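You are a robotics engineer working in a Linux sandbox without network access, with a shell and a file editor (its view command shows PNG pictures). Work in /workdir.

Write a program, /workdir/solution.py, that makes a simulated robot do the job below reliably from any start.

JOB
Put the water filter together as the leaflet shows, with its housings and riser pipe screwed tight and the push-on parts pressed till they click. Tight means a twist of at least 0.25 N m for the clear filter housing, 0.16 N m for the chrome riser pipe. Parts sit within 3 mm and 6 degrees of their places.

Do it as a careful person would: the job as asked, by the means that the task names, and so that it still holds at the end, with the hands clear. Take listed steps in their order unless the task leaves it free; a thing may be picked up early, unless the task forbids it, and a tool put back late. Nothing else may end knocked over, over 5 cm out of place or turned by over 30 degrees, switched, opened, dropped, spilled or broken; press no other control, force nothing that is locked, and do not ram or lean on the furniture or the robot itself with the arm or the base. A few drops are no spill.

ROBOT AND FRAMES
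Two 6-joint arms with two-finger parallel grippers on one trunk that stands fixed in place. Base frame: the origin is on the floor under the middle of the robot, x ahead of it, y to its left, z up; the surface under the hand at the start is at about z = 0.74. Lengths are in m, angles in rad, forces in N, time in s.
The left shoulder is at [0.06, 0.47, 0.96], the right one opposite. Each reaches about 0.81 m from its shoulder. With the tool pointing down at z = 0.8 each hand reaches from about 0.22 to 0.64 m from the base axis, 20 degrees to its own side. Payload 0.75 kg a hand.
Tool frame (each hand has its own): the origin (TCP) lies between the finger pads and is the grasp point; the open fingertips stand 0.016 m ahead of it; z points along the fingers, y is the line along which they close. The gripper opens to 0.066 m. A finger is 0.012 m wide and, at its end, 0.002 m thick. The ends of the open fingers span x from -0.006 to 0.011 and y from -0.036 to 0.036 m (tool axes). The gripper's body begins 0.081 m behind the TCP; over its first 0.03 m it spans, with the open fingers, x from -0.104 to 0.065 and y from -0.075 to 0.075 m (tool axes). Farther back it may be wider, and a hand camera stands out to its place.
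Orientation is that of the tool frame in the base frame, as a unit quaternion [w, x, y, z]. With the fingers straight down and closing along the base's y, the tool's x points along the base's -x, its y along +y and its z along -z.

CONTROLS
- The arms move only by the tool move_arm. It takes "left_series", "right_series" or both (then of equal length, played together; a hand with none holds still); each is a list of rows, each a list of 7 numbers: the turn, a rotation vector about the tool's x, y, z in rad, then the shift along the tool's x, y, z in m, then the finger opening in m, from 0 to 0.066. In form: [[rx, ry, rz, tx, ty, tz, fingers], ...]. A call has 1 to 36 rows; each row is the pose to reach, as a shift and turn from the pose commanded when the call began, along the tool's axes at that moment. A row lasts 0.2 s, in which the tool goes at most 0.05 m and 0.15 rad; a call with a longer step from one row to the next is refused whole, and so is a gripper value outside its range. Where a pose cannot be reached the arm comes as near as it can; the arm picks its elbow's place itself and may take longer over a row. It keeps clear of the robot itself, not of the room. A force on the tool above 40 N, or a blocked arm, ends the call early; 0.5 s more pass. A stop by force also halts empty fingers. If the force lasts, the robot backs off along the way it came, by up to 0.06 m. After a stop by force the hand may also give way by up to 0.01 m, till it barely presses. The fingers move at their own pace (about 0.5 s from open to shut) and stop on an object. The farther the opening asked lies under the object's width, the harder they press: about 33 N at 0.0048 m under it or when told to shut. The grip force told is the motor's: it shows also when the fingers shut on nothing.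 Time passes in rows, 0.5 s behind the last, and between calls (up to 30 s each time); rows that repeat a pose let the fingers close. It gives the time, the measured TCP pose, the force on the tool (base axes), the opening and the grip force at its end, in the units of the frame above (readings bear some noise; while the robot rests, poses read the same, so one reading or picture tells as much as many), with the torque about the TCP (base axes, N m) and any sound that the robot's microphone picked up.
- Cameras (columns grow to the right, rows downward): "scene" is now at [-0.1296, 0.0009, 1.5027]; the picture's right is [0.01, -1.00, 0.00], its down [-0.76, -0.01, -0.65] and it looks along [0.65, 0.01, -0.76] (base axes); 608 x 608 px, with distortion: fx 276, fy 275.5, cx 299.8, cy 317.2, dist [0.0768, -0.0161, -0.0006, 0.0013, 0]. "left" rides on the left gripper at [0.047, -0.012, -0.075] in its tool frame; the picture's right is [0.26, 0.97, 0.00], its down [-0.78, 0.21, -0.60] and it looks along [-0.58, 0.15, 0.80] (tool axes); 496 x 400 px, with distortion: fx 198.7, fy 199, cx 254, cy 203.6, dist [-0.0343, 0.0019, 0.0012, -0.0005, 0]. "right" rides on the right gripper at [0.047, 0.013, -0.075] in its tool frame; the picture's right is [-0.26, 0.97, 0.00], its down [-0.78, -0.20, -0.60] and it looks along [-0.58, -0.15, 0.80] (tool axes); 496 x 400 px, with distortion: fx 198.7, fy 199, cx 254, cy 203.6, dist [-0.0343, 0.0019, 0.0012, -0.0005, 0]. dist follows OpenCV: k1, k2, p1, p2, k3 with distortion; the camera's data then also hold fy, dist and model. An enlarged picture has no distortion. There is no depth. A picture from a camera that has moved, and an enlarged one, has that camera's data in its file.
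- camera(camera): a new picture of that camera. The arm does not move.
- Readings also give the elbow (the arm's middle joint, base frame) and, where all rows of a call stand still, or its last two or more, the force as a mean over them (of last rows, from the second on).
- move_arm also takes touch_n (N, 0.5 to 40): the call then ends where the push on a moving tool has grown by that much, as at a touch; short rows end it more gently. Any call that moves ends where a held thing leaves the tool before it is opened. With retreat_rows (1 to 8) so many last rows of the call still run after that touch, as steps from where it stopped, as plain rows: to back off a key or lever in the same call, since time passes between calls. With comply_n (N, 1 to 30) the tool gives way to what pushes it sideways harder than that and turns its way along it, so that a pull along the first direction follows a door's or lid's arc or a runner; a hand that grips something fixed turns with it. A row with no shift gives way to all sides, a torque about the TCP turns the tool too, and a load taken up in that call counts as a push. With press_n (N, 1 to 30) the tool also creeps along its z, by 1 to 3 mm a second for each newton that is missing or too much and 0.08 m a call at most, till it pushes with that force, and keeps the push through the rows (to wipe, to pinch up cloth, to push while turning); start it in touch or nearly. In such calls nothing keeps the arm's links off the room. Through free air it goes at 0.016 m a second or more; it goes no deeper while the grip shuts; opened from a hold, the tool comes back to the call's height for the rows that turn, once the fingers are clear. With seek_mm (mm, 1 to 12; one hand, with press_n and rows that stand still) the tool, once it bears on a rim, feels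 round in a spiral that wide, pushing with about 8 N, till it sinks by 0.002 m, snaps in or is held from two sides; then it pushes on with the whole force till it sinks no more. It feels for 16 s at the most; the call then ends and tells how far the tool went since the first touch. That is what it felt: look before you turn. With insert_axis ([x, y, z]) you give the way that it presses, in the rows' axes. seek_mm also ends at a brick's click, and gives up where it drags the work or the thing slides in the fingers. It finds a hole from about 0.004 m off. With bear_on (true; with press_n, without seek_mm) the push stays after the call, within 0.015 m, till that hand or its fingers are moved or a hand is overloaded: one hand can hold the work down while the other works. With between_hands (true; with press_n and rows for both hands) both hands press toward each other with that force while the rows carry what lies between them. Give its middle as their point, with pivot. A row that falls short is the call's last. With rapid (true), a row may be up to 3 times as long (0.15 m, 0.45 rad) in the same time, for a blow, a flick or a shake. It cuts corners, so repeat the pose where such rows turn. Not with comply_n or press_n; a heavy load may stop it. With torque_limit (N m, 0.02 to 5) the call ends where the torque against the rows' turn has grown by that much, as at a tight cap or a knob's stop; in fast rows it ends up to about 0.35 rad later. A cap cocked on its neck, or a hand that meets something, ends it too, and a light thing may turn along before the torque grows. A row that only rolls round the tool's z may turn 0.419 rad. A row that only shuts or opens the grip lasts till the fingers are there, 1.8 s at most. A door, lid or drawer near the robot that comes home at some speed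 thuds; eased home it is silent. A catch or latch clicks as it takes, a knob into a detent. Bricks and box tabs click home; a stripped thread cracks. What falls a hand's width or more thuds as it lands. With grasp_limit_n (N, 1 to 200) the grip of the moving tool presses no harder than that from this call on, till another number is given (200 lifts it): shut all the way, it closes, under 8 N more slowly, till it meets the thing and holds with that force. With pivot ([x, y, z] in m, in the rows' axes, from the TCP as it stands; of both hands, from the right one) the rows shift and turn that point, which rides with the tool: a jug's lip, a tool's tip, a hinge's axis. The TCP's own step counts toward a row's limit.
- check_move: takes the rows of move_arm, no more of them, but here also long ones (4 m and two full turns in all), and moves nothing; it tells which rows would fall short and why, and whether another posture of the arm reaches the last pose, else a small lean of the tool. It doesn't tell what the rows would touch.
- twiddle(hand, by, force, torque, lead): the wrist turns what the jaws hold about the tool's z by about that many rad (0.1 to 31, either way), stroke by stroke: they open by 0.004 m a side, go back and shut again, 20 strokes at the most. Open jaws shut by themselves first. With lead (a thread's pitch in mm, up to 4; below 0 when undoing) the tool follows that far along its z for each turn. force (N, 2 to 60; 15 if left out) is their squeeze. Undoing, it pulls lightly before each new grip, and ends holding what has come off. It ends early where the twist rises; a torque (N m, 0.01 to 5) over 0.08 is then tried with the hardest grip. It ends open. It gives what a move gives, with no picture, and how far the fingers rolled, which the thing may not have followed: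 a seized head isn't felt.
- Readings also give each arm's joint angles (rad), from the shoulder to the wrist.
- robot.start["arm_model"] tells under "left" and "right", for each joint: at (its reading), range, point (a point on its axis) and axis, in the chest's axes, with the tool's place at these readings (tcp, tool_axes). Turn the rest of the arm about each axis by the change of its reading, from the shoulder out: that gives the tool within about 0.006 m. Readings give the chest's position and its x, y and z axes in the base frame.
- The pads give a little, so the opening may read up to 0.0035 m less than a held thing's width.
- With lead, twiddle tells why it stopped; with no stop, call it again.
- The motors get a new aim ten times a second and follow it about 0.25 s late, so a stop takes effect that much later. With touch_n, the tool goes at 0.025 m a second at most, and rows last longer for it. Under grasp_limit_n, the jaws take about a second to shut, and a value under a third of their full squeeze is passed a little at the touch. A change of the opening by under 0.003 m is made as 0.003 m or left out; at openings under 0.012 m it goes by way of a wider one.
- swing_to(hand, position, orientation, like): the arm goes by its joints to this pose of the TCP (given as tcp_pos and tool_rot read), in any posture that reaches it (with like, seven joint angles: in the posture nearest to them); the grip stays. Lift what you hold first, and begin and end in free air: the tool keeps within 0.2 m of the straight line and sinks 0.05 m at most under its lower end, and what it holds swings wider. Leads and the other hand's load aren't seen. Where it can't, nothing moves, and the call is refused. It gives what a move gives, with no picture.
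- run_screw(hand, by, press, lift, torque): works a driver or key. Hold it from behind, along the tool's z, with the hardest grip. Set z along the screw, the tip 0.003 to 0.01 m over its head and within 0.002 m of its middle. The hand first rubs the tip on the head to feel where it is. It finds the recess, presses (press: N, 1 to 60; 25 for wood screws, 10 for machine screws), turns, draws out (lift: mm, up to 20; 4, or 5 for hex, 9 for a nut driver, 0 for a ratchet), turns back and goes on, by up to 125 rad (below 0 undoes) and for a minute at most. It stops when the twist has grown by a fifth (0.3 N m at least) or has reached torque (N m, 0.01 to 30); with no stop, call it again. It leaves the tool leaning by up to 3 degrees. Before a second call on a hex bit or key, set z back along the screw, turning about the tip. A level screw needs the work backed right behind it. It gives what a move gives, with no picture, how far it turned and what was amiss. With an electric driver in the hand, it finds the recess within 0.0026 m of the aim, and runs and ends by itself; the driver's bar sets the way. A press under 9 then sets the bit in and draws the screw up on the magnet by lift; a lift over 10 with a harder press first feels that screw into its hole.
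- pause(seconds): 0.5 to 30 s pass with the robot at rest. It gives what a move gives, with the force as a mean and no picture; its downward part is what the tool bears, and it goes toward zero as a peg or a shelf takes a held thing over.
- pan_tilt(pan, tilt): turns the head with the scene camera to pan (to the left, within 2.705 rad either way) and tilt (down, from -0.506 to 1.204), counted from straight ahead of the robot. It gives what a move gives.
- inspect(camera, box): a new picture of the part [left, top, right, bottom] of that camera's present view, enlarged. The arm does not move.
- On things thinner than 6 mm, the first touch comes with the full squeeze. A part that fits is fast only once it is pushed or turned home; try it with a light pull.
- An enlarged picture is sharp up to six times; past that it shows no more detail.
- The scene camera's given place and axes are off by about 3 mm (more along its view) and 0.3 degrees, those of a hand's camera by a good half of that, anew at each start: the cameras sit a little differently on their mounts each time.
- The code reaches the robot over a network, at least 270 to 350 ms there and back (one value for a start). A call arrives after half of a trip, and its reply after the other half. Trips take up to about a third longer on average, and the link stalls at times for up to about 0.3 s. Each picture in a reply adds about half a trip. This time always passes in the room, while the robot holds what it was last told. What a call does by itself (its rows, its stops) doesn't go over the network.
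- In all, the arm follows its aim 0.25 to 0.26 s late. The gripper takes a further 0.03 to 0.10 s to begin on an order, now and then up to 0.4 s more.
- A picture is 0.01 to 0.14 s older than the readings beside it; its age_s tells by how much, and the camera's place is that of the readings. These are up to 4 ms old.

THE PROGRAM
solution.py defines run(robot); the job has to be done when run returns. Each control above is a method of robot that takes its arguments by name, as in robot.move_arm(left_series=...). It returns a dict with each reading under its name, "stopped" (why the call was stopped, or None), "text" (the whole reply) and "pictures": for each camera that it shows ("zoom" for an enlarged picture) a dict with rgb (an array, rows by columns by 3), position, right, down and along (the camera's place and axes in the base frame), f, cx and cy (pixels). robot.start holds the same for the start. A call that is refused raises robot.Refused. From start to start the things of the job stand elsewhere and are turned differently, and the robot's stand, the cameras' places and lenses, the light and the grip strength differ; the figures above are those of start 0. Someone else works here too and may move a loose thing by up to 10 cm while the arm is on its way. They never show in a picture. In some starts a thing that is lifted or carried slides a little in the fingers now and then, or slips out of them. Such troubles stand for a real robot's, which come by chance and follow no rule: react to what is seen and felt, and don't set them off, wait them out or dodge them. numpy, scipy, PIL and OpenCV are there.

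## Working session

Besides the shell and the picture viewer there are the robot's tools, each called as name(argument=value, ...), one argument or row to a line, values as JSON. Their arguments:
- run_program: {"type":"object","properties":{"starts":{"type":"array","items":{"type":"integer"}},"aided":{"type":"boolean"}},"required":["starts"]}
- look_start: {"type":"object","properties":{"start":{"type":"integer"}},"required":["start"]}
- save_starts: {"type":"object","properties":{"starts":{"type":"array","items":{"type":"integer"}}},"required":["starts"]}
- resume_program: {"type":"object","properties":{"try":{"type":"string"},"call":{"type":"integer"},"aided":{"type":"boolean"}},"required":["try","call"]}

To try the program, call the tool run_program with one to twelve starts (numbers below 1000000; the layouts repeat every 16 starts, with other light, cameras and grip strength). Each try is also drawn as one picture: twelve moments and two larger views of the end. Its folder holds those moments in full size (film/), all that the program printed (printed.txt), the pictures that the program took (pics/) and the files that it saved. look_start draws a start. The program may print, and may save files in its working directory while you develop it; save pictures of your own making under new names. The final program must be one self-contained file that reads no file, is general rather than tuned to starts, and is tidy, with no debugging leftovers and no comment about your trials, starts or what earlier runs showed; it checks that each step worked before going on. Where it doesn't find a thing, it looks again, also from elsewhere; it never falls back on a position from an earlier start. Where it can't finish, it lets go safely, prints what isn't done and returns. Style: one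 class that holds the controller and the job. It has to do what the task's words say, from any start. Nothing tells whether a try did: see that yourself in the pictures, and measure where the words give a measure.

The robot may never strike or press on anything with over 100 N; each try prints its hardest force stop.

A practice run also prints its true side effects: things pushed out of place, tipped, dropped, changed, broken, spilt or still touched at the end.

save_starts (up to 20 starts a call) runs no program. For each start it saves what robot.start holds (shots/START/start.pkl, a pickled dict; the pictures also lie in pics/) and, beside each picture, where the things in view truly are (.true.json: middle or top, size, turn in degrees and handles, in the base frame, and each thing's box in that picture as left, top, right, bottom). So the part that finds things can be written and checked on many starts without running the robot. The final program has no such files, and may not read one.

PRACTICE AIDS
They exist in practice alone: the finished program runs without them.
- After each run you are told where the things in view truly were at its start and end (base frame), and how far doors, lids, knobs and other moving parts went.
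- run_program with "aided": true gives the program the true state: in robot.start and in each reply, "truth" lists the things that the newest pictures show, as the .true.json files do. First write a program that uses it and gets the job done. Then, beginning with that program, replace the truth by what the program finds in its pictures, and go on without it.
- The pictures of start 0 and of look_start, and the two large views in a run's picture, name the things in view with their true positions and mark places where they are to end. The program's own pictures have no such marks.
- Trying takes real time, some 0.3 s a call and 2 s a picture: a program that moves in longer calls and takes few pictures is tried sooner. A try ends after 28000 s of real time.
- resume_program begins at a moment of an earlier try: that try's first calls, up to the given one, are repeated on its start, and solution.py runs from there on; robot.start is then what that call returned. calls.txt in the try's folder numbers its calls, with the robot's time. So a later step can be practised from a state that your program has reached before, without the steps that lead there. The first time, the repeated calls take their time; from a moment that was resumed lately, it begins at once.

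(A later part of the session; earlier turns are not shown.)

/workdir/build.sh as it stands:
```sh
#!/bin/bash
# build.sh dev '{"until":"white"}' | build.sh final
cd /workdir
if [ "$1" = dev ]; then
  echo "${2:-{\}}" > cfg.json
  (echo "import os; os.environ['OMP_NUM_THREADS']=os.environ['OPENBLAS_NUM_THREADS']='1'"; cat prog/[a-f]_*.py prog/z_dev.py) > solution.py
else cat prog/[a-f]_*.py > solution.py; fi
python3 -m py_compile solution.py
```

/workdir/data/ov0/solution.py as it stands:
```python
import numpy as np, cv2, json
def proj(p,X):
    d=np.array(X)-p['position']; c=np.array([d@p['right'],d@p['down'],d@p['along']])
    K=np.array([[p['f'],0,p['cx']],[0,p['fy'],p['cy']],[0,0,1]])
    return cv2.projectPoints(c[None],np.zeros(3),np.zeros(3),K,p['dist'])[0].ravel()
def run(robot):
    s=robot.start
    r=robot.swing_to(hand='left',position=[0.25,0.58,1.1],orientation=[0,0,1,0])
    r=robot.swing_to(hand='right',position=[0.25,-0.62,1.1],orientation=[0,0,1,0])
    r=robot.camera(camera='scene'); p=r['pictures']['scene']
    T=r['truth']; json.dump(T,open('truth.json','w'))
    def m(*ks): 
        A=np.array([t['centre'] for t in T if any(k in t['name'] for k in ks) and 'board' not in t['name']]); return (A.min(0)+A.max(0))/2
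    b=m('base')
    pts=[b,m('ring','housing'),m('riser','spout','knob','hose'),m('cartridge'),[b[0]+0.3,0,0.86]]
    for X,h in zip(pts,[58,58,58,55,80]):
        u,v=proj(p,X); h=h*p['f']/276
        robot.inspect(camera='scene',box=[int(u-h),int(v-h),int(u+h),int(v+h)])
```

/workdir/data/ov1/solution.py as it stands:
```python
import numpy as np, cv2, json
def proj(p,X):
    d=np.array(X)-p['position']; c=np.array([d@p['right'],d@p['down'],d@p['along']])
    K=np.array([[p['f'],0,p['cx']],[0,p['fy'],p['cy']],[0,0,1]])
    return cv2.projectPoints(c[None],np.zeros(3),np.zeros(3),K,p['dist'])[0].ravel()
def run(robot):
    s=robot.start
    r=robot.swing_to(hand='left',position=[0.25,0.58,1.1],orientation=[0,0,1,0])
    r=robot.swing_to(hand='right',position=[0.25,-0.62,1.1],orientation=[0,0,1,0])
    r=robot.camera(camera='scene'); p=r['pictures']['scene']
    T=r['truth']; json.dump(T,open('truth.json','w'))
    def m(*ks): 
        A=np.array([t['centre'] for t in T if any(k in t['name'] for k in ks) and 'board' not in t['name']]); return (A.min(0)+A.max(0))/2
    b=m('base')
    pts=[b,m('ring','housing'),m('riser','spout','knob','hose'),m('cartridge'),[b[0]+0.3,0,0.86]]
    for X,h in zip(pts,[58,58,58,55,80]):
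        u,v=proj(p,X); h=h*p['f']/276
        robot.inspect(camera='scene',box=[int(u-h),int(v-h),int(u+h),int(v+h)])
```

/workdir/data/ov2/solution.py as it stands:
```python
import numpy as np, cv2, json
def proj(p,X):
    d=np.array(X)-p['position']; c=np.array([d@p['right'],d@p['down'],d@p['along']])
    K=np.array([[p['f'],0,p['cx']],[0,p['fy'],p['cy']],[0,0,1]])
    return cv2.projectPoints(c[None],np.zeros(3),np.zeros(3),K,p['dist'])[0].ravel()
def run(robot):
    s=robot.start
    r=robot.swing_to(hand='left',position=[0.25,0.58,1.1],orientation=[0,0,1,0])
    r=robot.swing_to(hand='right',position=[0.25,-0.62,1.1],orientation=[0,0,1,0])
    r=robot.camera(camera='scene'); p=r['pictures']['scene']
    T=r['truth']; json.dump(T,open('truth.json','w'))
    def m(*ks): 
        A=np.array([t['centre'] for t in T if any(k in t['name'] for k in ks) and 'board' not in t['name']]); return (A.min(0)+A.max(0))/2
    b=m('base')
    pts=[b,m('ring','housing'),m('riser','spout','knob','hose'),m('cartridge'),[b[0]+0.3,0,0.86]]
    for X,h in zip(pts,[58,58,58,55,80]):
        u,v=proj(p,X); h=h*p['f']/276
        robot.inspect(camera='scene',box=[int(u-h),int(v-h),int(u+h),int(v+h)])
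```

View /workdir/tmp/conn.png

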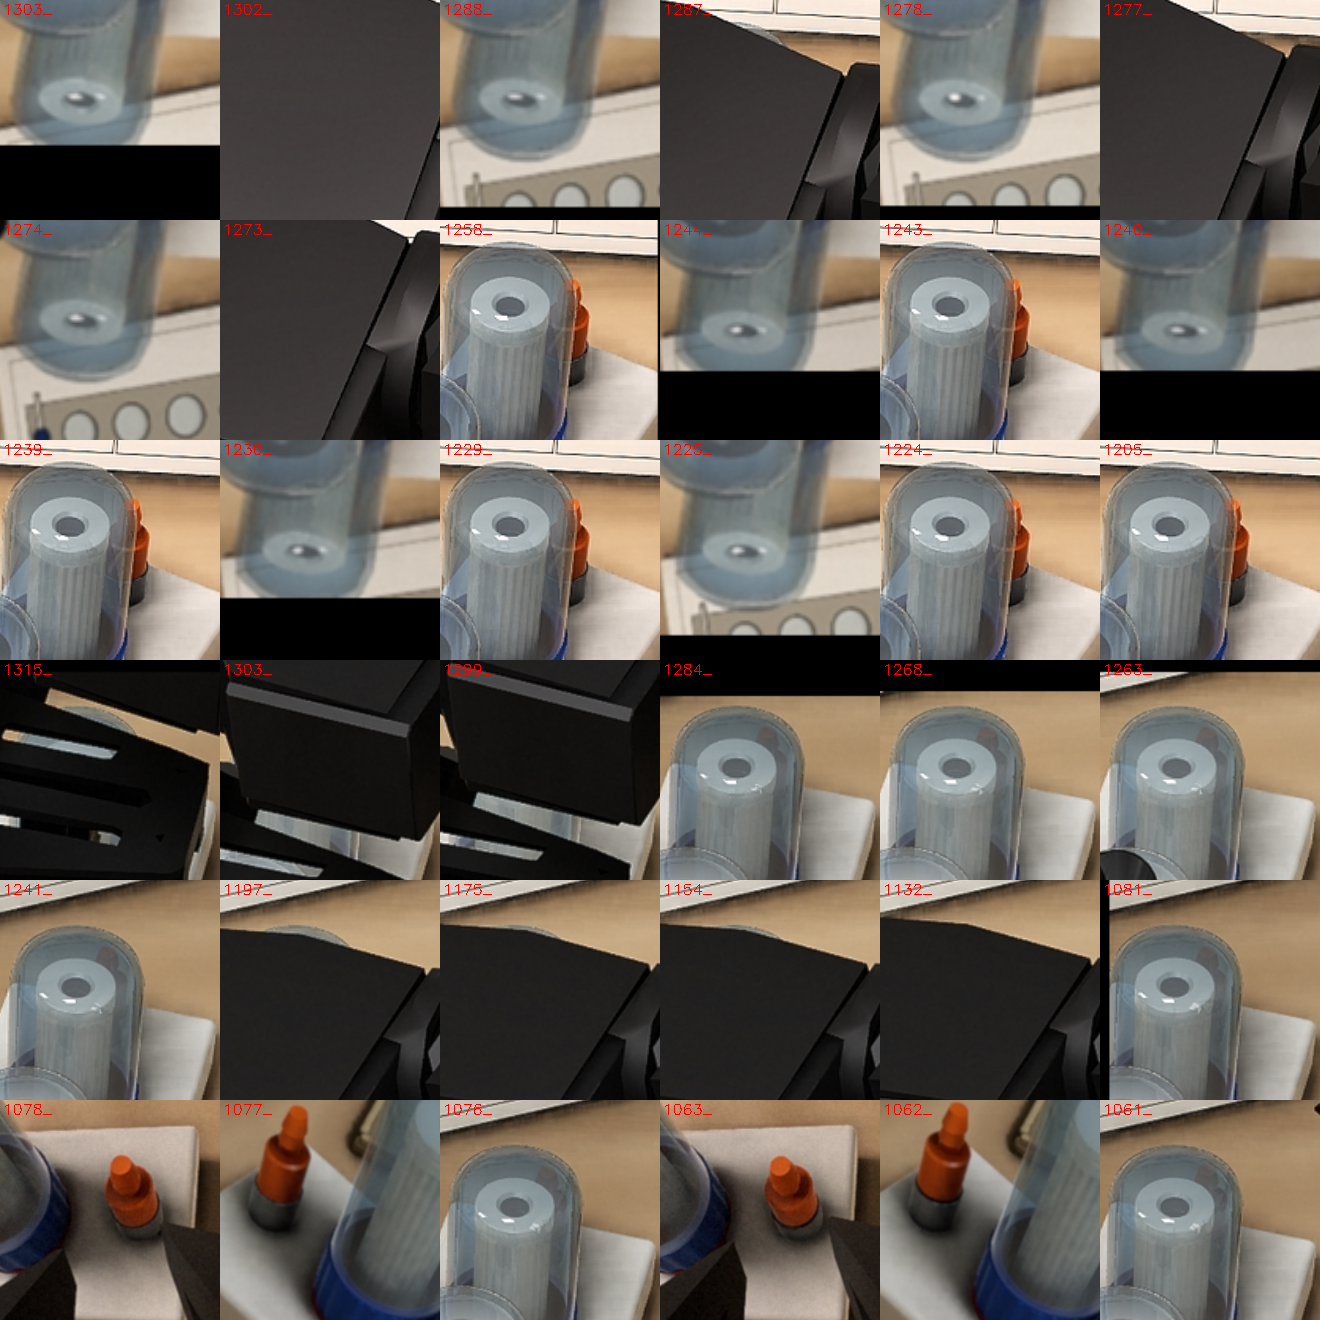

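```bash
cd /workdir && ./build.sh dev '{}' && cat tmp/dg.py | head -40
```

```text
import sys,glob,re
from collections import defaultdict
Q=defaultdict(list)
for d in sorted(glob.glob('/workdir/runs/%s_*'%sys.argv[1]),key=lambda d:int(d.split('start')[1])):
    L=open(d+'/log.txt').read().split('\n'); out=[]; ctx=''; y0=None; tight=[]; plans=[]
    for l in L:
        w=l.split()
        if len(w)<3: continue
        if w[2] in('take','insert','seat_of','put_down','survey'): ctx=w[2]
        if w[2]=='PLAN': plans.append(w[3][:2]+w[5][0].upper()+('>' if ' rest' in l else '')+('%.0f'%float(w[6]) if float(w[6])>3.5 else ''))
        if w[2]=='drag': plans.append('DRAG')
        if w[2]=='push_home': plans.append('PUSH')
        if w[2]=='turn' and w[3]=='spout': plans.append('SWIVEL')
        if w[2]=='track' and ctx!='survey': Q[w[3],ctx].append(float(w[5][1:]))
        if w[2]=='locate' and float(w[5])>0:
            m=re.search(r'd=\[(.*?)\]',l); e=max(abs(float(v)) for v in m.group(1).split()) if m else 0
            Q[w[3],'loc' if e<8 else 'LOCBAD'].append(float(w[5]))
        if w[2]=='track' and ctx=='seat_of' and w[3] in('housing','riser'):
            m=re.findall(r'\[ *(-?\d+)\. +(-?\d+)\. +(\d+)\.\] t\d+ y(-?\d+)',l)
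            if m:
                x,_,z,y=map(int,m[0])
                if z in(88,87,89) or (w[3]=='riser' and z>78): y0=y
                elif y0 is not None: tight.append('%s%d'%(w[3][0],(y0-y+180)%360-180)); y0=None
        if w[2] in('MISHAP','STOP','REFUSED','CRASH','unsettled') or 'thud' in l or 'crack' in l or (w[2]=='sight' and 'False' in l and '-s' in sys.argv): out.append('   '+' '.join(w[:1]+w[2:])[:110])
        if w[2]=='END': end=' '.join(w[1:])[:70]
    print(d.split('/')[-1],end,'|',*tight); print('  ',*plans)
    prev=None
    for o in out:
        if o.split()[1:]!=prev: print(o)
        prev=o.split()[1:]
if '-q' in sys.argv:
    for k in sorted(Q): v=sorted(Q[k]); print(k,len(v),v[:4],v[len(v)//2],v[-1])
```

run_program(
  starts=[51,56,58,59,60,61,62,63,66,67],
  aided=true,
)

```text
start 51: the program ran to its end; ended at 2304 s after 1340 calls; force stops 0; side effects: none; picture: runs/051_start51/film.png
truly, at the start (base frame, m): white filter base middle [0.57, -0.076, 0.764], turned 25.0 degrees; red seal ring middle [0.496, 0.364, 0.757], turned 78.0 degrees; white sediment cartridge middle [0.674, -0.414, 0.788], turned -72.0 degrees; red seal ring middle [0.479, 0.287, 0.757], turned 78.0 degrees; black carbon cartridge middle [0.811, -0.38, 0.78], turned -66.0 degrees; red seal ring middle [0.463, 0.211, 0.757], turned 78.0 degrees; green mineral cartridge middle [0.665, -0.345, 0.788], turned 172.0 degrees; clear filter housing middle [0.608, 0.352, 0.776], turned -76.0 degrees; clear filter housing middle [0.606, 0.26, 0.793], turned 78.0 degrees; clear filter housing middle [0.565, 0.195, 0.774], turned 15.0 degrees; chrome riser pipe middle [0.51, -0.252, 0.759], turned 135.0 degrees; chrome swivel spout middle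 [0.431, -0.435, 0.758], turned -137.0 degrees; blue tap knob middle [0.48, -0.32, 0.756], turned 158.0 degrees; orange hose connector middle [0.605, -0.361, 0.757], turned 47.0 degrees
truly, at the end (base frame, m): white filter base middle [0.514, -0.012, 0.764], turned 55.0 degrees; red seal ring middle [0.558, 0.052, 0.772], turned 163.0 degrees; white sediment cartridge middle [0.47, -0.076, 0.81], turned -15.0 degrees; red seal ring middle [0.514, -0.012, 0.772], turned -23.0 degrees; black carbon cartridge middle [0.514, -0.012, 0.81], turned -80.0 degrees; red seal ring middle [0.47, -0.077, 0.772], turned 22.0 degrees; green mineral cartridge middle [0.558, 0.052, 0.81], turned -85.0 degrees; clear filter housing middle [0.47, -0.076, 0.819], turned 130.0 degrees; clear filter housing middle [0.514, -0.012, 0.819], turned -15.0 degrees; clear filter housing middle [0.558, 0.052, 0.819], turned 110.0 degrees; chrome riser pipe middle [0.593, 0.102, 0.814], turned 130.0 degrees; chrome swivel spout middle [0.613, 0.088, 0.865], turned 56.0 degrees; blue tap knob middle [0.593, 0.102, 0.882], turned -53.0 degrees; orange hose connector middle [0.437, -0.124, 0.794], turned -164.0 degrees
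The water filter is assembled.

start 56: the program ran to its end; ended at 2082 s after 1151 calls; force stops 0; side effects: none; picture: runs/051_start56/film.png
truly, at the start (base frame, m): white filter base middle [0.48, -0.066, 0.764], turned 160.0 degrees; red seal ring middle [0.38, 0.377, 0.757], turned 82.0 degrees; white sediment cartridge middle [0.704, -0.374, 0.78], turned 69.0 degrees; red seal ring middle [0.369, 0.3, 0.757], turned 82.0 degrees; black carbon cartridge middle [0.629, -0.218, 0.78], turned -23.0 degrees; red seal ring middle [0.359, 0.223, 0.757], turned 82.0 degrees; green mineral cartridge middle [0.654, -0.293, 0.754], turned 95.0 degrees; clear filter housing middle [0.509, 0.36, 0.793], turned 82.0 degrees; clear filter housing middle [0.452, 0.294, 0.774], turned 1.0 degrees; clear filter housing middle [0.487, 0.205, 0.793], turned 82.0 degrees; chrome riser pipe middle [0.476, -0.257, 0.759], turned -146.0 degrees; chrome swivel spout middle [0.404, -0.383, 0.757], turned 97.0 degrees; blue tap knob middle [0.362, -0.278, 0.756], turned 11.0 degrees; orange hose connector middle [0.317, -0.401, 0.757], turned 137.0 degrees; green housing board middle [0.439, 0.291, 0.747], turned -98.0 degrees; beige cartridge board middle [0.445, -0.325, 0.751], turned -90.0 degrees
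truly, at the end (base frame, m): white filter base middle [0.478, -0.068, 0.764], turned 161.0 degrees; red seal ring middle [0.552, -0.094, 0.772], turned 116.0 degrees; white sediment cartridge middle [0.552, -0.094, 0.81], turned 67.0 degrees; red seal ring middle [0.478, -0.069, 0.772], turned -32.0 degrees; black carbon cartridge middle [0.478, -0.068, 0.81], turned -41.0 degrees; red seal ring middle [0.406, -0.043, 0.772], turned 46.0 degrees; green mineral cartridge middle [0.405, -0.042, 0.81], turned -52.0 degrees; clear filter housing middle [0.478, -0.068, 0.819], turned -15.0 degrees; clear filter housing middle [0.552, -0.094, 0.819], turned 5.0 degrees; clear filter housing middle [0.405, -0.042, 0.819], turned -33.0 degrees; chrome riser pipe middle [0.348, -0.022, 0.814], turned 170.0 degrees; chrome swivel spout middle [0.356, 0.001, 0.865], turned 161.0 degrees; blue tap knob middle [0.348, -0.022, 0.882], turned 36.0 degrees
Trying again: the right arm fell short.
Trying again: the right arm fell short.
Trying again: the connector isn't in the fingers.
The water filter is assembled.

start 58: the program ran to its end; ended at 2013 s after 1177 calls; force stops 0; side effects: none; picture: runs/051_start58/film.png
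truly, at the start (base frame, m): white filter base middle [0.462, 0.039, 0.764], turned 23.0 degrees; red seal ring middle [0.361, 0.455, 0.757], turned 91.0 degrees; white sediment cartridge middle [0.646, -0.173, 0.78], turned 114.0 degrees; red seal ring middle [0.362, 0.377, 0.757], turned 91.0 degrees; black carbon cartridge middle [0.534, -0.128, 0.78], turned -10.0 degrees; red seal ring middle [0.364, 0.299, 0.757], turned 91.0 degrees; green mineral cartridge middle [0.54, -0.208, 0.788], turned 108.0 degrees; clear filter housing middle [0.451, 0.451, 0.774], turned -179.0 degrees; clear filter housing middle [0.462, 0.379, 0.774], turned 163.0 degrees; clear filter housing middle [0.494, 0.301, 0.793], turned 91.0 degrees; chrome riser pipe middle [0.316, -0.314, 0.759], turned -11.0 degrees; chrome swivel spout middle [0.318, -0.409, 0.757], turned -39.0 degrees; blue tap knob middle [0.392, -0.339, 0.756], turned -38.0 degrees; orange hose connector middle [0.319, -0.196, 0.76], turned -174.0 degrees; green housing board middle [0.432, 0.378, 0.747], turned -89.0 degrees; beige cartridge board middle [0.422, -0.311, 0.751], turned -89.0 degrees
truly, at the end (base frame, m): white filter base middle [0.446, 0.074, 0.764], turned 38.0 degrees; red seal ring middle [0.445, 0.075, 0.772], turned -40.0 degrees; white sediment cartridge middle [0.385, 0.027, 0.81], turned 152.0 degrees; red seal ring middle [0.385, 0.026, 0.772], turned 114.0 degrees; black carbon cartridge middle [0.446, 0.075, 0.81], turned 27.0 degrees; red seal ring middle [0.507, 0.122, 0.772], turned 129.0 degrees; green mineral cartridge middle [0.507, 0.122, 0.81], turned 42.0 degrees; clear filter housing middle [0.446, 0.074, 0.819], turned 137.0 degrees; clear filter housing middle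 [0.384, 0.026, 0.819], turned -177.0 degrees; clear filter housing middle [0.507, 0.123, 0.819], turned -14.0 degrees; chrome riser pipe middle [0.554, 0.16, 0.814], turned -56.0 degrees; chrome swivel spout middle [0.569, 0.141, 0.865], turned 38.0 degrees; blue tap knob middle [0.554, 0.16, 0.882], turned -109.0 degrees; orange hose connector middle [0.339, -0.01, 0.794], turned -55.0 degrees
The water filter is assembled.

start 59: the program ran to its end; ended at 1909 s after 1028 calls; force stops 0; side effects: none; picture: runs/051_start59/film.png
truly, at the start (base frame, m): white filter base middle [0.475, 0.081, 0.764], turned -134.0 degrees; red seal ring middle [0.37, 0.479, 0.757], turned 88.0 degrees; white sediment cartridge middle [0.522, -0.192, 0.788], turned 70.0 degrees; red seal ring middle [0.368, 0.401, 0.757], turned 88.0 degrees; black carbon cartridge middle [0.52, -0.305, 0.788], turned -75.0 degrees; red seal ring middle [0.365, 0.323, 0.757], turned 87.0 degrees; green mineral cartridge middle [0.676, -0.268, 0.78], turned 105.0 degrees; clear filter housing middle [0.5, 0.475, 0.793], turned 88.0 degrees; clear filter housing middle [0.498, 0.397, 0.793], turned 88.0 degrees; clear filter housing middle [0.445, 0.338, 0.774], turned 136.0 degrees; chrome riser pipe middle [0.35, -0.314, 0.759], turned -174.0 degrees; chrome swivel spout middle [0.345, -0.22, 0.757], turned -35.0 degrees; blue tap knob middle [0.444, -0.241, 0.756], turned -41.0 degrees; orange hose connector middle [0.533, -0.355, 0.76], turned -9.0 degrees; beige cartridge board middle [0.439, -0.242, 0.751], turned -87.0 degrees; green housing board middle [0.438, 0.399, 0.747], turned -92.0 degrees
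truly, at the end (base frame, m): white filter base middle [0.473, 0.081, 0.764], turned -135.0 degrees; red seal ring middle [0.473, 0.081, 0.772], turned -79.0 degrees; white sediment cartridge middle [0.528, 0.137, 0.81], turned 86.0 degrees; red seal ring middle [0.417, 0.027, 0.772], turned 0.0 degrees; black carbon cartridge middle [0.472, 0.081, 0.81], turned -119.0 degrees; red seal ring middle [0.529, 0.137, 0.772], turned 14.0 degrees; green mineral cartridge middle [0.418, 0.026, 0.81], turned 104.0 degrees; clear filter housing middle [0.528, 0.137, 0.819], turned -162.0 degrees; clear filter housing middle [0.417, 0.026, 0.819], turned -36.0 degrees; clear filter housing middle [0.473, 0.081, 0.819], turned 9.0 degrees; chrome riser pipe middle [0.375, -0.016, 0.814], turned 150.0 degrees; chrome swivel spout middle [0.358, 0.001, 0.865], turned -135.0 degrees; blue tap knob middle [0.375, -0.016, 0.882], turned -27.0 degrees; orange hose connector middle [0.569, 0.178, 0.794], turned 69.0 degrees; green housing board middle [0.438, 0.399, 0.747], turned -92.0 degrees
The water filter is assembled.

start 60: the program ran to its end; ended at 1830 s after 1085 calls; force stops 0; side effects: none; picture: runs/051_start60/film.png
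truly, at the start (base frame, m): white filter base middle [0.476, -0.03, 0.764], turned 163.0 degrees; red seal ring middle [0.35, 0.333, 0.757], turned 100.0 degrees; white sediment cartridge middle [0.692, -0.312, 0.78], turned -151.0 degrees; red seal ring middle [0.364, 0.256, 0.757], turned 100.0 degrees; black carbon cartridge middle [0.541, -0.25, 0.788], turned 48.0 degrees; red seal ring middle [0.378, 0.179, 0.757], turned 100.0 degrees; green mineral cartridge middle [0.648, -0.245, 0.78], turned 109.0 degrees; clear filter housing middle [0.478, 0.355, 0.793], turned 100.0 degrees; clear filter housing middle [0.492, 0.279, 0.793], turned 100.0 degrees; clear filter housing middle [0.471, 0.2, 0.774], turned 150.0 degrees; chrome riser pipe middle [0.316, -0.272, 0.759], turned -55.0 degrees; chrome swivel spout middle [0.46, -0.366, 0.757], turned 81.0 degrees; blue tap knob middle [0.37, -0.215, 0.756], turned -42.0 degrees; orange hose connector middle [0.457, -0.427, 0.76], turned -57.0 degrees; beige cartridge board middle [0.415, -0.31, 0.751], turned -87.0 degrees; green housing board middle [0.433, 0.268, 0.747], turned -80.0 degrees
truly, at the end (base frame, m): white filter base middle [0.476, -0.028, 0.764], turned 161.0 degrees; red seal ring middle [0.55, -0.054, 0.772], turned 27.0 degrees; white sediment cartridge middle [0.55, -0.054, 0.81], turned -127.0 degrees; red seal ring middle [0.403, -0.002, 0.772], turned 6.0 degrees; black carbon cartridge middle [0.477, -0.028, 0.81], turned 87.0 degrees; red seal ring middle [0.477, -0.028, 0.772], turned 59.0 degrees; green mineral cartridge middle [0.403, -0.003, 0.81], turned 87.0 degrees; clear filter housing middle [0.476, -0.028, 0.819], turned 165.0 degrees; clear filter housing middle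 [0.403, -0.002, 0.819], turned -1.0 degrees; clear filter housing middle [0.55, -0.054, 0.819], turned 0.0 degrees; chrome riser pipe middle [0.346, 0.018, 0.814], turned -167.0 degrees; chrome swivel spout middle [0.354, 0.041, 0.865], turned 160.0 degrees; blue tap knob middle [0.346, 0.018, 0.882], turned -33.0 degrees
The water filter is assembled.

start 61: the program ran to its end; ended at 1934 s after 1074 calls; force stops 1, the hardest at 54 N; side effects: none; picture: runs/051_start61/film.png
truly, at the start (base frame, m): white filter base middle [0.437, 0.008, 0.764], turned 147.0 degrees; red seal ring middle [0.365, 0.361, 0.757], turned 95.0 degrees; white sediment cartridge middle [0.741, -0.304, 0.78], turned -41.0 degrees; red seal ring middle [0.371, 0.284, 0.757], turned 95.0 degrees; black carbon cartridge middle [0.522, -0.293, 0.788], turned 120.0 degrees; red seal ring middle [0.377, 0.206, 0.757], turned 95.0 degrees; green mineral cartridge middle [0.561, -0.211, 0.788], turned -80.0 degrees; clear filter housing middle [0.471, 0.369, 0.774], turned -46.0 degrees; clear filter housing middle [0.501, 0.294, 0.793], turned 95.0 degrees; clear filter housing middle [0.507, 0.216, 0.793], turned 95.0 degrees; chrome riser pipe middle [0.553, -0.387, 0.759], turned -41.0 degrees; chrome swivel spout middle [0.417, -0.347, 0.757], turned 138.0 degrees; blue tap knob middle [0.391, -0.215, 0.756], turned -137.0 degrees; orange hose connector middle [0.332, -0.145, 0.749], turned 103.0 degrees; beige cartridge board middle [0.437, -0.279, 0.751], turned -90.0 degrees; green housing board middle [0.441, 0.289, 0.747], turned -85.0 degrees
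truly, at the end (base frame, m): white filter base middle [0.436, 0.008, 0.764], turned 147.0 degrees; red seal ring middle [0.37, 0.051, 0.772], turned -36.0 degrees; white sediment cartridge middle [0.501, -0.034, 0.81], turned 60.0 degrees; red seal ring middle [0.436, 0.008, 0.772], turned 16.0 degrees; black carbon cartridge middle [0.435, 0.008, 0.81], turned 71.0 degrees; red seal ring middle [0.501, -0.034, 0.772], turned -179.0 degrees; green mineral cartridge middle [0.37, 0.05, 0.81], turned -65.0 degrees; clear filter housing middle [0.37, 0.051, 0.819], turned 71.0 degrees; clear filter housing middle [0.501, -0.034, 0.819], turned 129.0 degrees; clear filter housing middle [0.436, 0.008, 0.819], turned -19.0 degrees; chrome riser pipe middle [0.32, 0.084, 0.814], turned -137.0 degrees; chrome swivel spout middle [0.334, 0.104, 0.865], turned 146.0 degrees; blue tap knob middle [0.32, 0.084, 0.882], turned 153.0 degrees; orange hose connector middle [0.549, -0.066, 0.794], turned -46.0 degrees
Trying again: a pose is out of the left arm's reach.
Trying again: stopped in row 4 (left hand): the force on the tool passed its limit at 54 N (the readings are from after the stop); the commanded pose is now the measured one.
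The water filter is assembled.

start 62: the program ran to its end; ended at 1946 s after 1089 calls; force stops 0; side effects: none; picture: runs/051_start62/film.png
truly, at the start (base frame, m): white filter base middle [0.441, -0.03, 0.764], turned 170.0 degrees; red seal ring middle [0.331, 0.45, 0.757], turned 79.0 degrees; white sediment cartridge middle [0.562, -0.151, 0.78], turned -37.0 degrees; red seal ring middle [0.317, 0.373, 0.757], turned 79.0 degrees; black carbon cartridge middle [0.585, -0.208, 0.78], turned 54.0 degrees; red seal ring middle [0.303, 0.297, 0.757], turned 79.0 degrees; green mineral cartridge middle [0.513, -0.274, 0.788], turned 108.0 degrees; clear filter housing middle [0.418, 0.416, 0.774], turned -123.0 degrees; clear filter housing middle [0.445, 0.35, 0.793], turned 79.0 degrees; clear filter housing middle [0.431, 0.273, 0.793], turned 79.0 degrees; chrome riser pipe middle [0.43, -0.269, 0.759], turned -32.0 degrees; chrome swivel spout middle [0.435, -0.352, 0.757], turned 174.0 degrees; blue tap knob middle [0.423, -0.399, 0.756], turned -81.0 degrees; orange hose connector middle [0.318, -0.291, 0.757], turned 44.0 degrees; beige cartridge board middle [0.388, -0.309, 0.751], turned -90.0 degrees; green housing board middle [0.386, 0.361, 0.747], turned -101.0 degrees
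truly, at the end (base frame, m): white filter base middle [0.442, -0.003, 0.764], turned 158.0 degrees; red seal ring middle [0.515, -0.031, 0.772], turned -64.0 degrees; white sediment cartridge middle [0.515, -0.032, 0.81], turned 0.0 degrees; red seal ring middle [0.442, -0.003, 0.772], turned -50.0 degrees; black carbon cartridge middle [0.443, -0.003, 0.81], turned 62.0 degrees; red seal ring middle [0.37, 0.026, 0.772], turned -154.0 degrees; green mineral cartridge middle [0.37, 0.026, 0.81], turned 131.0 degrees; clear filter housing middle [0.37, 0.026, 0.819], turned -97.0 degrees; clear filter housing middle [0.442, -0.003, 0.819], turned -51.0 degrees; clear filter housing middle [0.515, -0.032, 0.819], turned -21.0 degrees; chrome riser pipe middle [0.314, 0.048, 0.814], turned 168.0 degrees; chrome swivel spout middle [0.323, 0.07, 0.865], turned 158.0 degrees; blue tap knob middle [0.314, 0.048, 0.882], turned -100.0 degrees; green housing board middle [0.385, 0.361, 0.747], turned -101.0 degrees
The water filter is assembled.

start 63: the program ran to its end; ended at 1868 s after 974 calls; force stops 0; side effects: none; picture: runs/051_start63/film.png
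truly, at the start (base frame, m): white filter base middle [0.454, 0.082, 0.764], turned 76.0 degrees; red seal ring middle [0.375, 0.463, 0.757], turned 90.0 degrees; white sediment cartridge middle [0.622, -0.123, 0.78], turned -87.0 degrees; red seal ring middle [0.375, 0.385, 0.757], turned 90.0 degrees; black carbon cartridge middle [0.536, -0.289, 0.788], turned 83.0 degrees; red seal ring middle [0.375, 0.307, 0.757], turned 90.0 degrees; green mineral cartridge middle [0.723, -0.222, 0.78], turned -40.0 degrees; clear filter housing middle [0.505, 0.463, 0.793], turned 90.0 degrees; clear filter housing middle [0.466, 0.389, 0.774], turned 57.0 degrees; clear filter housing middle [0.505, 0.307, 0.793], turned 90.0 degrees; chrome riser pipe middle [0.474, -0.169, 0.759], turned -131.0 degrees; chrome swivel spout middle [0.323, -0.32, 0.758], turned 86.0 degrees; blue tap knob middle [0.38, -0.259, 0.756], turned 56.0 degrees; orange hose connector middle [0.437, -0.287, 0.757], turned 143.0 degrees; green housing board middle [0.445, 0.385, 0.747], turned -90.0 degrees; beige cartridge board middle [0.43, -0.23, 0.751], turned -94.0 degrees
truly, at the end (base frame, m): white filter base middle [0.453, 0.083, 0.764], turned 76.0 degrees; red seal ring middle [0.473, 0.159, 0.772], turned 145.0 degrees; white sediment cartridge middle [0.433, 0.007, 0.81], turned -13.0 degrees; red seal ring middle [0.453, 0.083, 0.772], turned -17.0 degrees; black carbon cartridge middle [0.453, 0.083, 0.81], turned 80.0 degrees; red seal ring middle [0.434, 0.007, 0.772], turned 44.0 degrees; green mineral cartridge middle [0.472, 0.159, 0.81], turned 2.0 degrees; clear filter housing middle [0.453, 0.083, 0.819], turned -7.0 degrees; clear filter housing middle [0.472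, 0.158, 0.819], turned 55.0 degrees; clear filter housing middle [0.434, 0.007, 0.819], turned -6.0 degrees; chrome riser pipe middle [0.487, 0.216, 0.814], turned -154.0 degrees; chrome swivel spout middle [0.51, 0.211, 0.865], turned 78.0 degrees; blue tap knob middle [0.487, 0.216, 0.882], turned 129.0 degrees; orange hose connector middle [0.42, -0.049, 0.794], turned -38.0 degrees
The water filter is assembled.

start 66: the program ran to its end; ended at 2208 s after 1278 calls; force stops 0; side effects: none; picture: runs/051_start66/film.png
truly, at the start (base frame, m): white filter base middle [0.521, -0.017, 0.764], turned -5.0 degrees; red seal ring middle [0.426, 0.35, 0.757], turned 85.0 degrees; white sediment cartridge middle [0.563, -0.3, 0.788], turned -119.0 degrees; red seal ring middle [0.419, 0.273, 0.757], turned 85.0 degrees; black carbon cartridge middle [0.611, -0.398, 0.788], turned 16.0 degrees; red seal ring middle [0.411, 0.195, 0.757], turned 85.0 degrees; green mineral cartridge middle [0.672, -0.161, 0.78], turned 89.0 degrees; clear filter housing middle [0.555, 0.338, 0.793], turned 85.0 degrees; clear filter housing middle [0.548, 0.261, 0.793], turned 85.0 degrees; clear filter housing middle [0.501, 0.203, 0.774], turned 35.0 degrees; chrome riser pipe middle [0.517, -0.36, 0.759], turned -17.0 degrees; chrome swivel spout middle [0.334, -0.276, 0.754], turned 158.0 degrees; blue tap knob middle [0.434, -0.231, 0.756], turned 99.0 degrees; orange hose connector middle [0.374, -0.242, 0.757], turned -100.0 degrees; green housing board middle [0.488, 0.266, 0.747], turned -95.0 degrees; beige cartridge board middle [0.495, -0.325, 0.751], turned -90.0 degrees
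truly, at the end (base frame, m): white filter base middle [0.497, -0.039, 0.764], turned -42.0 degrees; red seal ring middle [0.554, -0.091, 0.772], turned 99.0 degrees; white sediment cartridge middle [0.439, 0.013, 0.81], turned -101.0 degrees; red seal ring middle [0.439, 0.013, 0.772], turned 39.0 degrees; black carbon cartridge middle [0.497, -0.039, 0.81], turned 19.0 degrees; red seal ring middle [0.497, -0.04, 0.772], turned 37.0 degrees; green mineral cartridge middle [0.555, -0.091, 0.81], turned 153.0 degrees; clear filter housing middle [0.497, -0.039, 0.819], turned 105.0 degrees; clear filter housing middle [0.439, 0.013, 0.819], turned 37.0 degrees; clear filter housing middle [0.555, -0.092, 0.819], turned 48.0 degrees; chrome riser pipe middle [0.599, -0.132, 0.814], turned -113.0 degrees; chrome swivel spout middle [0.583, -0.15, 0.865], turned -41.0 degrees; blue tap knob middle [0.599, -0.132, 0.882], turned 53.0 degrees; orange hose connector middle [0.396, 0.052, 0.794], turned 15.0 degrees
The water filter is assembled.

start 67: the program ran to its end; ended at 1907 s after 1125 calls; force stops 0; side effects: none; picture: runs/051_start67/film.png
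truly, at the start (base frame, m): white filter base middle [0.57, -0.076, 0.764], turned 25.0 degrees; red seal ring middle [0.496, 0.364, 0.757], turned 78.0 degrees; white sediment cartridge middle [0.674, -0.414, 0.788], turned -72.0 degrees; red seal ring middle [0.479, 0.287, 0.757], turned 78.0 degrees; black carbon cartridge middle [0.811, -0.38, 0.78], turned -66.0 degrees; red seal ring middle [0.463, 0.211, 0.757], turned 78.0 degrees; green mineral cartridge middle [0.665, -0.345, 0.788], turned 172.0 degrees; clear filter housing middle [0.608, 0.352, 0.776], turned -76.0 degrees; clear filter housing middle [0.606, 0.26, 0.793], turned 78.0 degrees; clear filter housing middle [0.565, 0.195, 0.774], turned 15.0 degrees; chrome riser pipe middle [0.51, -0.252, 0.759], turned 135.0 degrees; chrome swivel spout middle [0.431, -0.435, 0.758], turned -137.0 degrees; blue tap knob middle [0.48, -0.32, 0.756], turned 158.0 degrees; orange hose connector middle [0.605, -0.361, 0.757], turned 47.0 degrees; green housing board middle [0.548, 0.272, 0.747], turned -102.0 degrees
truly, at the end (base frame, m): white filter base middle [0.516, -0.01, 0.764], turned 55.0 degrees; red seal ring middle [0.516, -0.011, 0.772], turned 149.0 degrees; white sediment cartridge middle [0.471, -0.074, 0.81], turned -20.0 degrees; red seal ring middle [0.471, -0.073, 0.772], turned 147.0 degrees; black carbon cartridge middle [0.516, -0.01, 0.81], turned -57.0 degrees; red seal ring middle [0.56, 0.054, 0.772], turned 66.0 degrees; green mineral cartridge middle [0.561, 0.053, 0.81], turned -91.0 degrees; clear filter housing middle [0.471, -0.074, 0.819], turned 114.0 degrees; clear filter housing middle [0.516, -0.01, 0.819], turned 6.0 degrees; clear filter housing middle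 [0.561, 0.053, 0.819], turned 110.0 degrees; chrome swivel spout middle [0.431, -0.435, 0.758], turned -137.0 degrees; blue tap knob middle [0.48, -0.32, 0.756], turned 158.0 degrees; orange hose connector middle [0.437, -0.121, 0.794], turned -167.0 degrees
Trying again: the right arm fell short.
Trying again: the riser isn't where it was.
Trying again: the riser isn't found.
Trying again: no grasp takes the riser to its seat.
Trying again: no grasp takes the riser to its seat.
Trying again: no grasp takes the riser to its seat.
Trying again: no grasp takes the riser to its seat.
Trying again: no grasp takes the riser to its seat.
Trying again: no grasp takes the riser to its seat.
Trying again: no grasp takes the riser to its seat.
Trying again: no grasp takes the riser to its seat.
Trying again: no grasp takes the riser to its seat.
Trying again: no grasp takes the riser to its seat.
Trying again: no grasp takes the riser to its seat.
Trying again: no grasp takes the riser to its seat.
Trying again: no grasp takes the riser to its seat.
Not fitted: riser, spout, knob.
```

```bash
cd /workdir && ./build.sh final && cmp solution.py bak/solution_050.py; python tmp/dg.py 051
```

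```text
051_start51 2303.8 END cpu 120 mem 233 undone [] | h7 h43 h5 r-2
   DRAG riL riL riL grR whR blR5 hoL hoL hoL4 coR4 riR>4 riL spR>5 spL knR> knL
   169 unsettled [-2.2 0.1 -2.9] tol 0.9 q [ 79. 94. 107. -61. 72. -219.] err [ 0.9 0.8 5.5 7.1 -1.3 -7.1] bias [
   201 unsettled [-0.9 -0.1 -3.1] tol 0.9 q [ 72. 99. 84. 36. 50. -35.] err [ 1.1 -0.5 12.3 4. -13. -5.3] bias [-
051_start56 2081.7 END cpu 129 mem 243 undone [] | h5 h36 h6 r0
   riL riL riL4 whR blR grR hoL hoL hoL> hoR coR4 coR6 coR>6 coR>6 coR PUSH riR spR knR
   125 unsettled [ 1.5 -1.9 4.8] tol 0.9 q [ 81. 101. 89. 33. 64. -42.] err [ 0.6 -0.9 -12.4 -4. 5.3 4.7] bias [-
   780 STOP move_arm None | right hand out of reach, approached as far as the arm can: row 27 (row 27: the arm wo
   781 MISHAP the right arm fell short
   797 STOP move_arm None | right hand out of reach, approached as far as the arm can: row 22 (row 22: the arm wo
   798 MISHAP the right arm fell short
   816 MISHAP the connector isn't in the fingers
   1129 unsettled [2.2 2. 3.6] tol 2.0 q [ 99. 65. 103. 6. 143. -183.] err [ -0.9 0. -12. -1.4 0.2 1.8] bias [ 0.
051_start58 2012.6 END cpu 118 mem 233 undone [] | h40 h22 h5 r1
   DRAG riL riL riL grR blR whR hoL hoL hoL coR riR> riL spR>7 spL4 knR> knL
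   75 unsettled [ 1.7 1.5 -0.2] tol 1.0 q [ 92. 104. 87. -72. 120. 166.] err [-2.7 2.6 -2.6 -4.4 1.8 0.5] bias [ 
051_start59 1909.2 END cpu 114 mem 231 undone [] | h146 h50 h21 r2
   riL riL riL blR grR whR> whL hoL hoL hoL> hoL coR>5 coL riR4 spR knR
   218 unsettled [-1.4 1.2 0.3] tol 0.9 q [110. 85. 101. -61. 109. 134.] err [ 2.5 -2. 2.9 0.3 -3.8 3.2] bias [-0
   323 unsettled [-2.3 2.7 -3.3] tol 1.5 q [ 77. 85. 102. -48. 121. 139.] err [-0.2 1.2 8.8 -1.1 5.2 1. ] bias [ 
   981 unsettled [0.5 0.6 1.9] tol 0.9 q [ 74. 51. 199. 223. 79. 50.] err [-0.5 -0.3 -1.1 4.9 6.6 -2.1] bias [-1.
051_start60 1830.4 END cpu 105 mem 233 undone [] | h7 h7 h33 r0
   riL riL riL4 whR blR grR hoL hoL hoL> hoR coR riR spR knR
   151 unsettled [-0.1 -1.4 1.7] tol 0.9 q [ 79. 109. 84. 1. 44. -10.] err [ 1.3 0.5 -5.7 2. 2.7 -1.2] bias [0.9 
051_start61 1934.3 END cpu 118 mem 244 undone [] | h7 h20 h7 r0
   riL riL riL riL riL blR grR whR hoL hoL hoL coR>5 coR riR spR knR
   78 MISHAP a pose is out of the left arm's reach
   129 unsettled [ 1.4 -0.8 2. ] tol 1.2 q [ 61. 19. 263. -177. 48. 267.] err [-0.6 -6.3 -0.8 -3.8 0.3 2. ] bias 
   130 STOP move_arm stopped in row 4 (left hand): the force on the tool passed its limit at 54 N (the readings a
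   131 MISHAP stopped in row 4 (left hand): the force on the tool passed its limit at 54 N (the readings are from
   620 unsettled [ 0.2 -2.2 2.1] tol 1.5 q [ 86. 75. 122. 13. 80. -22.] err [ 1.2 -0.5 -4.4 3.9 -2.2 -2. ] bias [
   629 unsettled [ 0.7 -2. 2.6] tol 1.5 q [ 85. 75. 122. 14. 80. -22.] err [-0.3 -0.1 -7. 7. 1.1 -5. ] bias [-0.4
051_start62 1946.3 END cpu 114 mem 230 undone [] | h6 h23 h4 r0
   DRAG riL riL riL whR blR grR hoL hoL hoL coR riR spR knR
   191 unsettled [ 1.4 -2.3 1.8] tol 0.9 q [ 89. 84. 112. 19. 104. 179.] err [ 0.8 1.2 -8.4 0.3 -1.5 5.1] bias [ 
   1038 unsettled [ 0.2 -0.1 -1.8] tol 0.9 q [ 143. 72. 144. -129. 109. 204.] err [-0.1 3.7 0.9 -3.7 -0.4 1.5] bi
   1077 unsettled [ 1.3 -1.2 -0.8] tol 0.9 q [114. 76. 92. -10. 133. 53.] err [-2. 0.9 0.8 -2.6 1.6 -6.2] bias [ 
051_start63 1867.3 END cpu 127 mem 232 undone [] | h21 h7 h5 r-1
   riL riL riL blR whR grR> grL hoL hoL hoL coR riR> riL spR> spL PUSH knR> knL
   169 unsettled [-1.9 -2. -4.3] tol 2.0 q [ 96. 89. 89. 4. 75. -23.] err [ 0.8 0.9 7.5 -2.4 5.5 2.7] bias [-0.7 
051_start66 2208.2 END cpu 135 mem 228 undone [] | h30 h8 h25 r0
   DRAG DRAG riL riL riL> riR blR grR whR hoL hoL hoL> hoR coR riR spR>10 spR>4 spR knR
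   154 unsettled [ 1.3 -0.9 2.4] tol 0.9 q [ 85. 94. 104. -12. 56. 20.] err [-0.3 -1.7 -1.9 -2.6 -4.4 6.7] bias [
   183 unsettled [-0.8 1.5 -0.8] tol 0.9 q [ 85. 90. 102. -2. 104. 14.] err [-1.2 -0.7 3.5 2.1 3.6 2.5] bias [ 2.
   349 unsettled [ 0.8 -1. 3. ] tol 0.9 q [ 84. 88. 97. 13. 68. -22.] err [-0.3 -1.2 -5.7 2. 1.8 -1.5] bias [ 2.1
   828 unsettled [-0.2 -1.1 -2.2] tol 0.9 q [ 121. 91. 114. -88. 96. -147.] err [ 0. 1.1 6.3 -5.1 -2.9 0. ] bias 
051_start67 1822.9 END cpu 213 mem 248 undone ['riser', 'spout', 'knob'] | h20 h22 h8
   DRAG riL riL riL4 grR whR blR5 hoL hoL hoL4 coR4 riR> riL
   722 unsettled [ 1. -2.1 3. ] tol 1.5 q [ 70. 87. 105. -0. 61. -6.] err [ 1. -1.1 -4.1 2.5 -5.5 -4.4] bias [-1.
   858 STOP move_arm None | right hand out of reach, approached as far as the arm can: row 5 (row 5: the arm woul
   887 HEARD thud
   891 MISHAP the riser isn't where it was
```

```bash
cd /workdir && python tmp/dg.py 047 | grep END | cut -c1-110; python tmp/dg.py 041 | grep END | cut -c1-110; cat tmp/lg.sh; tmp/lg.sh 051_start67 835 895 210
```

```text
047_start32 1828.6 END cpu 97 mem 246 undone [] | h11 h7 h4 r-1
047_start33 1901.0 END cpu 112 mem 240 undone [] | h21 h7 h19 r2
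047_start34 2519.6 END cpu 153 mem 238 undone [] | h6 h7 h5 r-1
047_start36 1972.0 END cpu 111 mem 237 undone [] | h11 h25 h22 r-1
047_start37 2171.1 END cpu 115 mem 231 undone [] | h21 h8 h43 r0
047_start38 1548.7 END cpu 95 mem 233 undone [] | h7 h7 h7 r0
047_start39 2011.8 END cpu 114 mem 243 undone [] | h19 h23 h6 r22
047_start40 2229.7 END cpu 135 mem 247 undone [] | h20 h31 h7 r1
047_start42 1942.8 END cpu 116 mem 242 undone [] | h22 h7 h5 r16
047_start45 1844.3 END cpu 105 mem 242 undone [] | h20 h6 h5 r0
041_start2 2248.5 END cpu 130 mem 243 undone [] | h86 h33 h7 r0
041_start3 2319.7 END cpu 119 mem 243 undone [] | h22 h7 h50 r14
041_start5 2312.3 END cpu 120 mem 240 undone [] | h6 h6 h18 r-9
041_start9 1962.5 END cpu 105 mem 245 undone [] | h5 h32 h3 r15
041_start10 2040.0 END cpu 107 mem 231 undone [] | h5 h5 h7 r10
041_start11 1709.3 END cpu 103 mem 239 undone [] | h6 h30 h20 r1
041_start12 2020.0 END cpu 106 mem 243 undone [] | h5 h21 h6 r0
041_start13 1922.3 END cpu 108 mem 247 undone [] | h8 h8 h6 r0
041_start14 1864.5 END cpu 102 mem 249 undone [] | h30 h29 h4 r0
041_start15 1848.2 END cpu 125 mem 233 undone [] | h19 h7 h12 r10
#!/bin/bash
# lg.sh run from to
awk -v a=$2 -v b=$3 '$1>=a && $1<=b' /workdir/runs/$1/log.txt | grep -v "large\|track [a-z]* s q" | sed 's/  */ /g' | cut -c1-${4:-170}
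 837 1468.0 grip 0.0165 33.0
 838 1469.9 insert right connector -1.0471975511965974
 843 1478.8 track connector slr q0.60 n52 off [-1 2 0] [ 0.9 0.1 -0.7] d=[-0.7 1.4 -0.3] tilt 0/1 [-136. 1. 86.] t1 y137
 847 1483.0 track connector slr q0.59 n52 off [0 0 0] [ 0.2 -0.1 -0.1] d=[-0.6 0.5 -0.9] tilt 0/0 [-135. 2. 75.] t0 y137
 848 1486.9 lower right connector 
 850 1490.7 press 4 dz [ 0.6 0.9 -0. ] F [-5. -8.1 9. ] op 0.0165
 851 1492.6 press 9 dz [ 0.7 1. -0.2] F [-1.1 -2.3 11. ] op 0.0165
 852 1494.5 press 14 dz [ 0.8 1. -0.6] F [-3.9 -4.4 18.2] op 0.0165
 853 1496.4 press 19 dz [ 0.7 1. -0.7] F [-3. -0.5 20.9] op 0.0165
 854 1498.3 HEARD snap
 854 1498.3 press 22 dz [ 0.6 0.6 -1.9] F [-3.7 -5. 24.5] op 0.0165
 858 1504.0 STOP move_arm None | right hand out of reach, approached as far as the arm can: row 5 (row 5: the arm would meet the robot's body; short by 0.003 m and 0.0 rad)
 858 1504.0 resync right [-1.3 0.1 0.8 0. -1.7 0.3]
 859 1505.2 recover
 870 1515.9 review connector
 870 1515.9 survey 
 870 1515.9 === ADVANCE connector cpu 93 ([0.516, -0.01, 0.764], 55.0)
 870 1515.9 secure connector
 870 1515.9 seat_of connector 0.0325
 871 1515.9 === ADVANCE riser cpu 94 ([0.516, -0.01, 0.764], 55.0)
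 871 1515.9 PLAN riser 0.138 right 3.5 lean1.0u az0.0 z52 spin 0.00 rest 1.4s
 871 1515.9 take 
 874 1531.5 track riser rs q0.49 n56 off [33 34 4] [-2.3 5. 3.7] d=[-4.5 4.8 3.2] tilt 93/96 
 877 1537.1 grip 0.0149 32.6
 878 1539.0 put_down right 
 882 1549.4 track riser rs q0.27 n29 off [ 2 -14 -1] [ 0.3 -1. -0.2] d=[-3.8 -0.3 4.4] tilt 1/2 
 882 1549.4 track riser rs q0.28 n21 off [13 65 -5] [ 3.1 -2.7 -0.6] d=[-1. -2. -8.] tilt 3/2 
 882 1549.4 track riser rs q0.33 n14 off [ -2 -60 2] [1.4 1.3 0.3] d=[ -2.7 2. -19.1] tilt 3/2 
 882 1549.4 track riser rs q0.31 n31 off [ -7 -34 -1] [-2.1 -1. 2.3] d=[-6.2 -0.3 18.9] tilt 2/2 
 882 1549.4 track riser rs q0.29 n9 off [ 9 39 -1] [ 1.1 -0.7 -0.4] d=[ -3.1 -0. -31.8] tilt 2/2 
 887 1558.4 HEARD thud
 887 1558.4 === ADVANCE riser cpu 96 ([0.516, -0.01, 0.764], 55.0)
 887 1558.4 PLAN riser 0.138 left 0.3 lean0.8d az0.0 z56 spin -2.36 0.1s
 887 1558.4 take 
 891 1571.2 track riser ls q0.18 n46 off [-8 9 0] [ 1. -20.7 1.1] d=[203.9 -12.5 731.1] tilt 0/90 
 891 1571.2 MISHAP the riser isn't where it was
 891 1571.2 recover
```

```bash
cd /workdir && ls runs/051_start67/ov | awk -F_ '$1>=870 && $1<=892' | tr '\n' ' '; sed -n '/    def measure_load/,/    def insert/p' prog/f_job.py
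```

```text
0870_knob.jpg 0870_riser.jpg 0870_spout.jpg 0871_connector.jpg 0874_riser.jpg 0882_riser.jpg 0891_riser.jpg     def measure_load(self, hand, views, slip):
        """Finds how the part sits in the fingers, where it may have slid by about slip. Gives its pose."""
        load, tool = self.arms[hand].load, self.tool(hand)
        T = tool @ inv(load.grasp)
        load.part.last = apply(T, load.part.shape.centre)
        if not self.grips(hand, load.width):
            raise RuntimeError(f"the {load.part.kind} has left the fingers")
        spread = np.kron(np.eye(2), tool[:3, :3])
        spread[3:, :3] = np.cross(tool[:3, :3].T, load.part.last - tool[:3, 3]).T
        spread *= np.array([0.01, 0.01, 0.01, 0.001, 0.001, 0.001]) + slip * np.array([4, 25, 4, 1, 0.25, 1])
        views, fits = self.screen(views, load.part), []
        for slid in (0, 0.012, 0.024, -0.012, 0.036):
            if abs(slid) < 0.8 * load.part.shape.radius and all(worth < 0.3 for worth, _ in fits):
                found = track(views, load.part.shape, at(z=-slid) @ T, spread @ spread.T)
                fits.append((found.quality - 0.05 * bool(slid), found))
        worth, found = max(fits, key=lambda fit: fit[0])
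        if worth < 0.22:
            raise RuntimeError(f"the {load.part.kind} can't be made out in the fingers")
        load.grasp = inv(found.pose) @ tool
        return found.pose

    def put_down(self, hand, rest):
        load = self.arms[hand].load
        self.travel(hand, at(z=0.03) @ rest @ load.grasp)
        centre = apply(at(z=0.03) @ rest, load.part.shape.centre)
        self.measure_load(hand, [self.picture(camera, centre, 0.16) for camera in (hand, "scene")], 0.004)
        self.settle(hand, at(z=0.012) @ rest @ load.grasp, 0.0015)
        self.move(hand, at(z=-0.001) @ rest @ load.grasp, 0.004)
        load.part.pose = rest
        self.let_go(hand, load.width)

    def insert(self, hand, step, spin):
```

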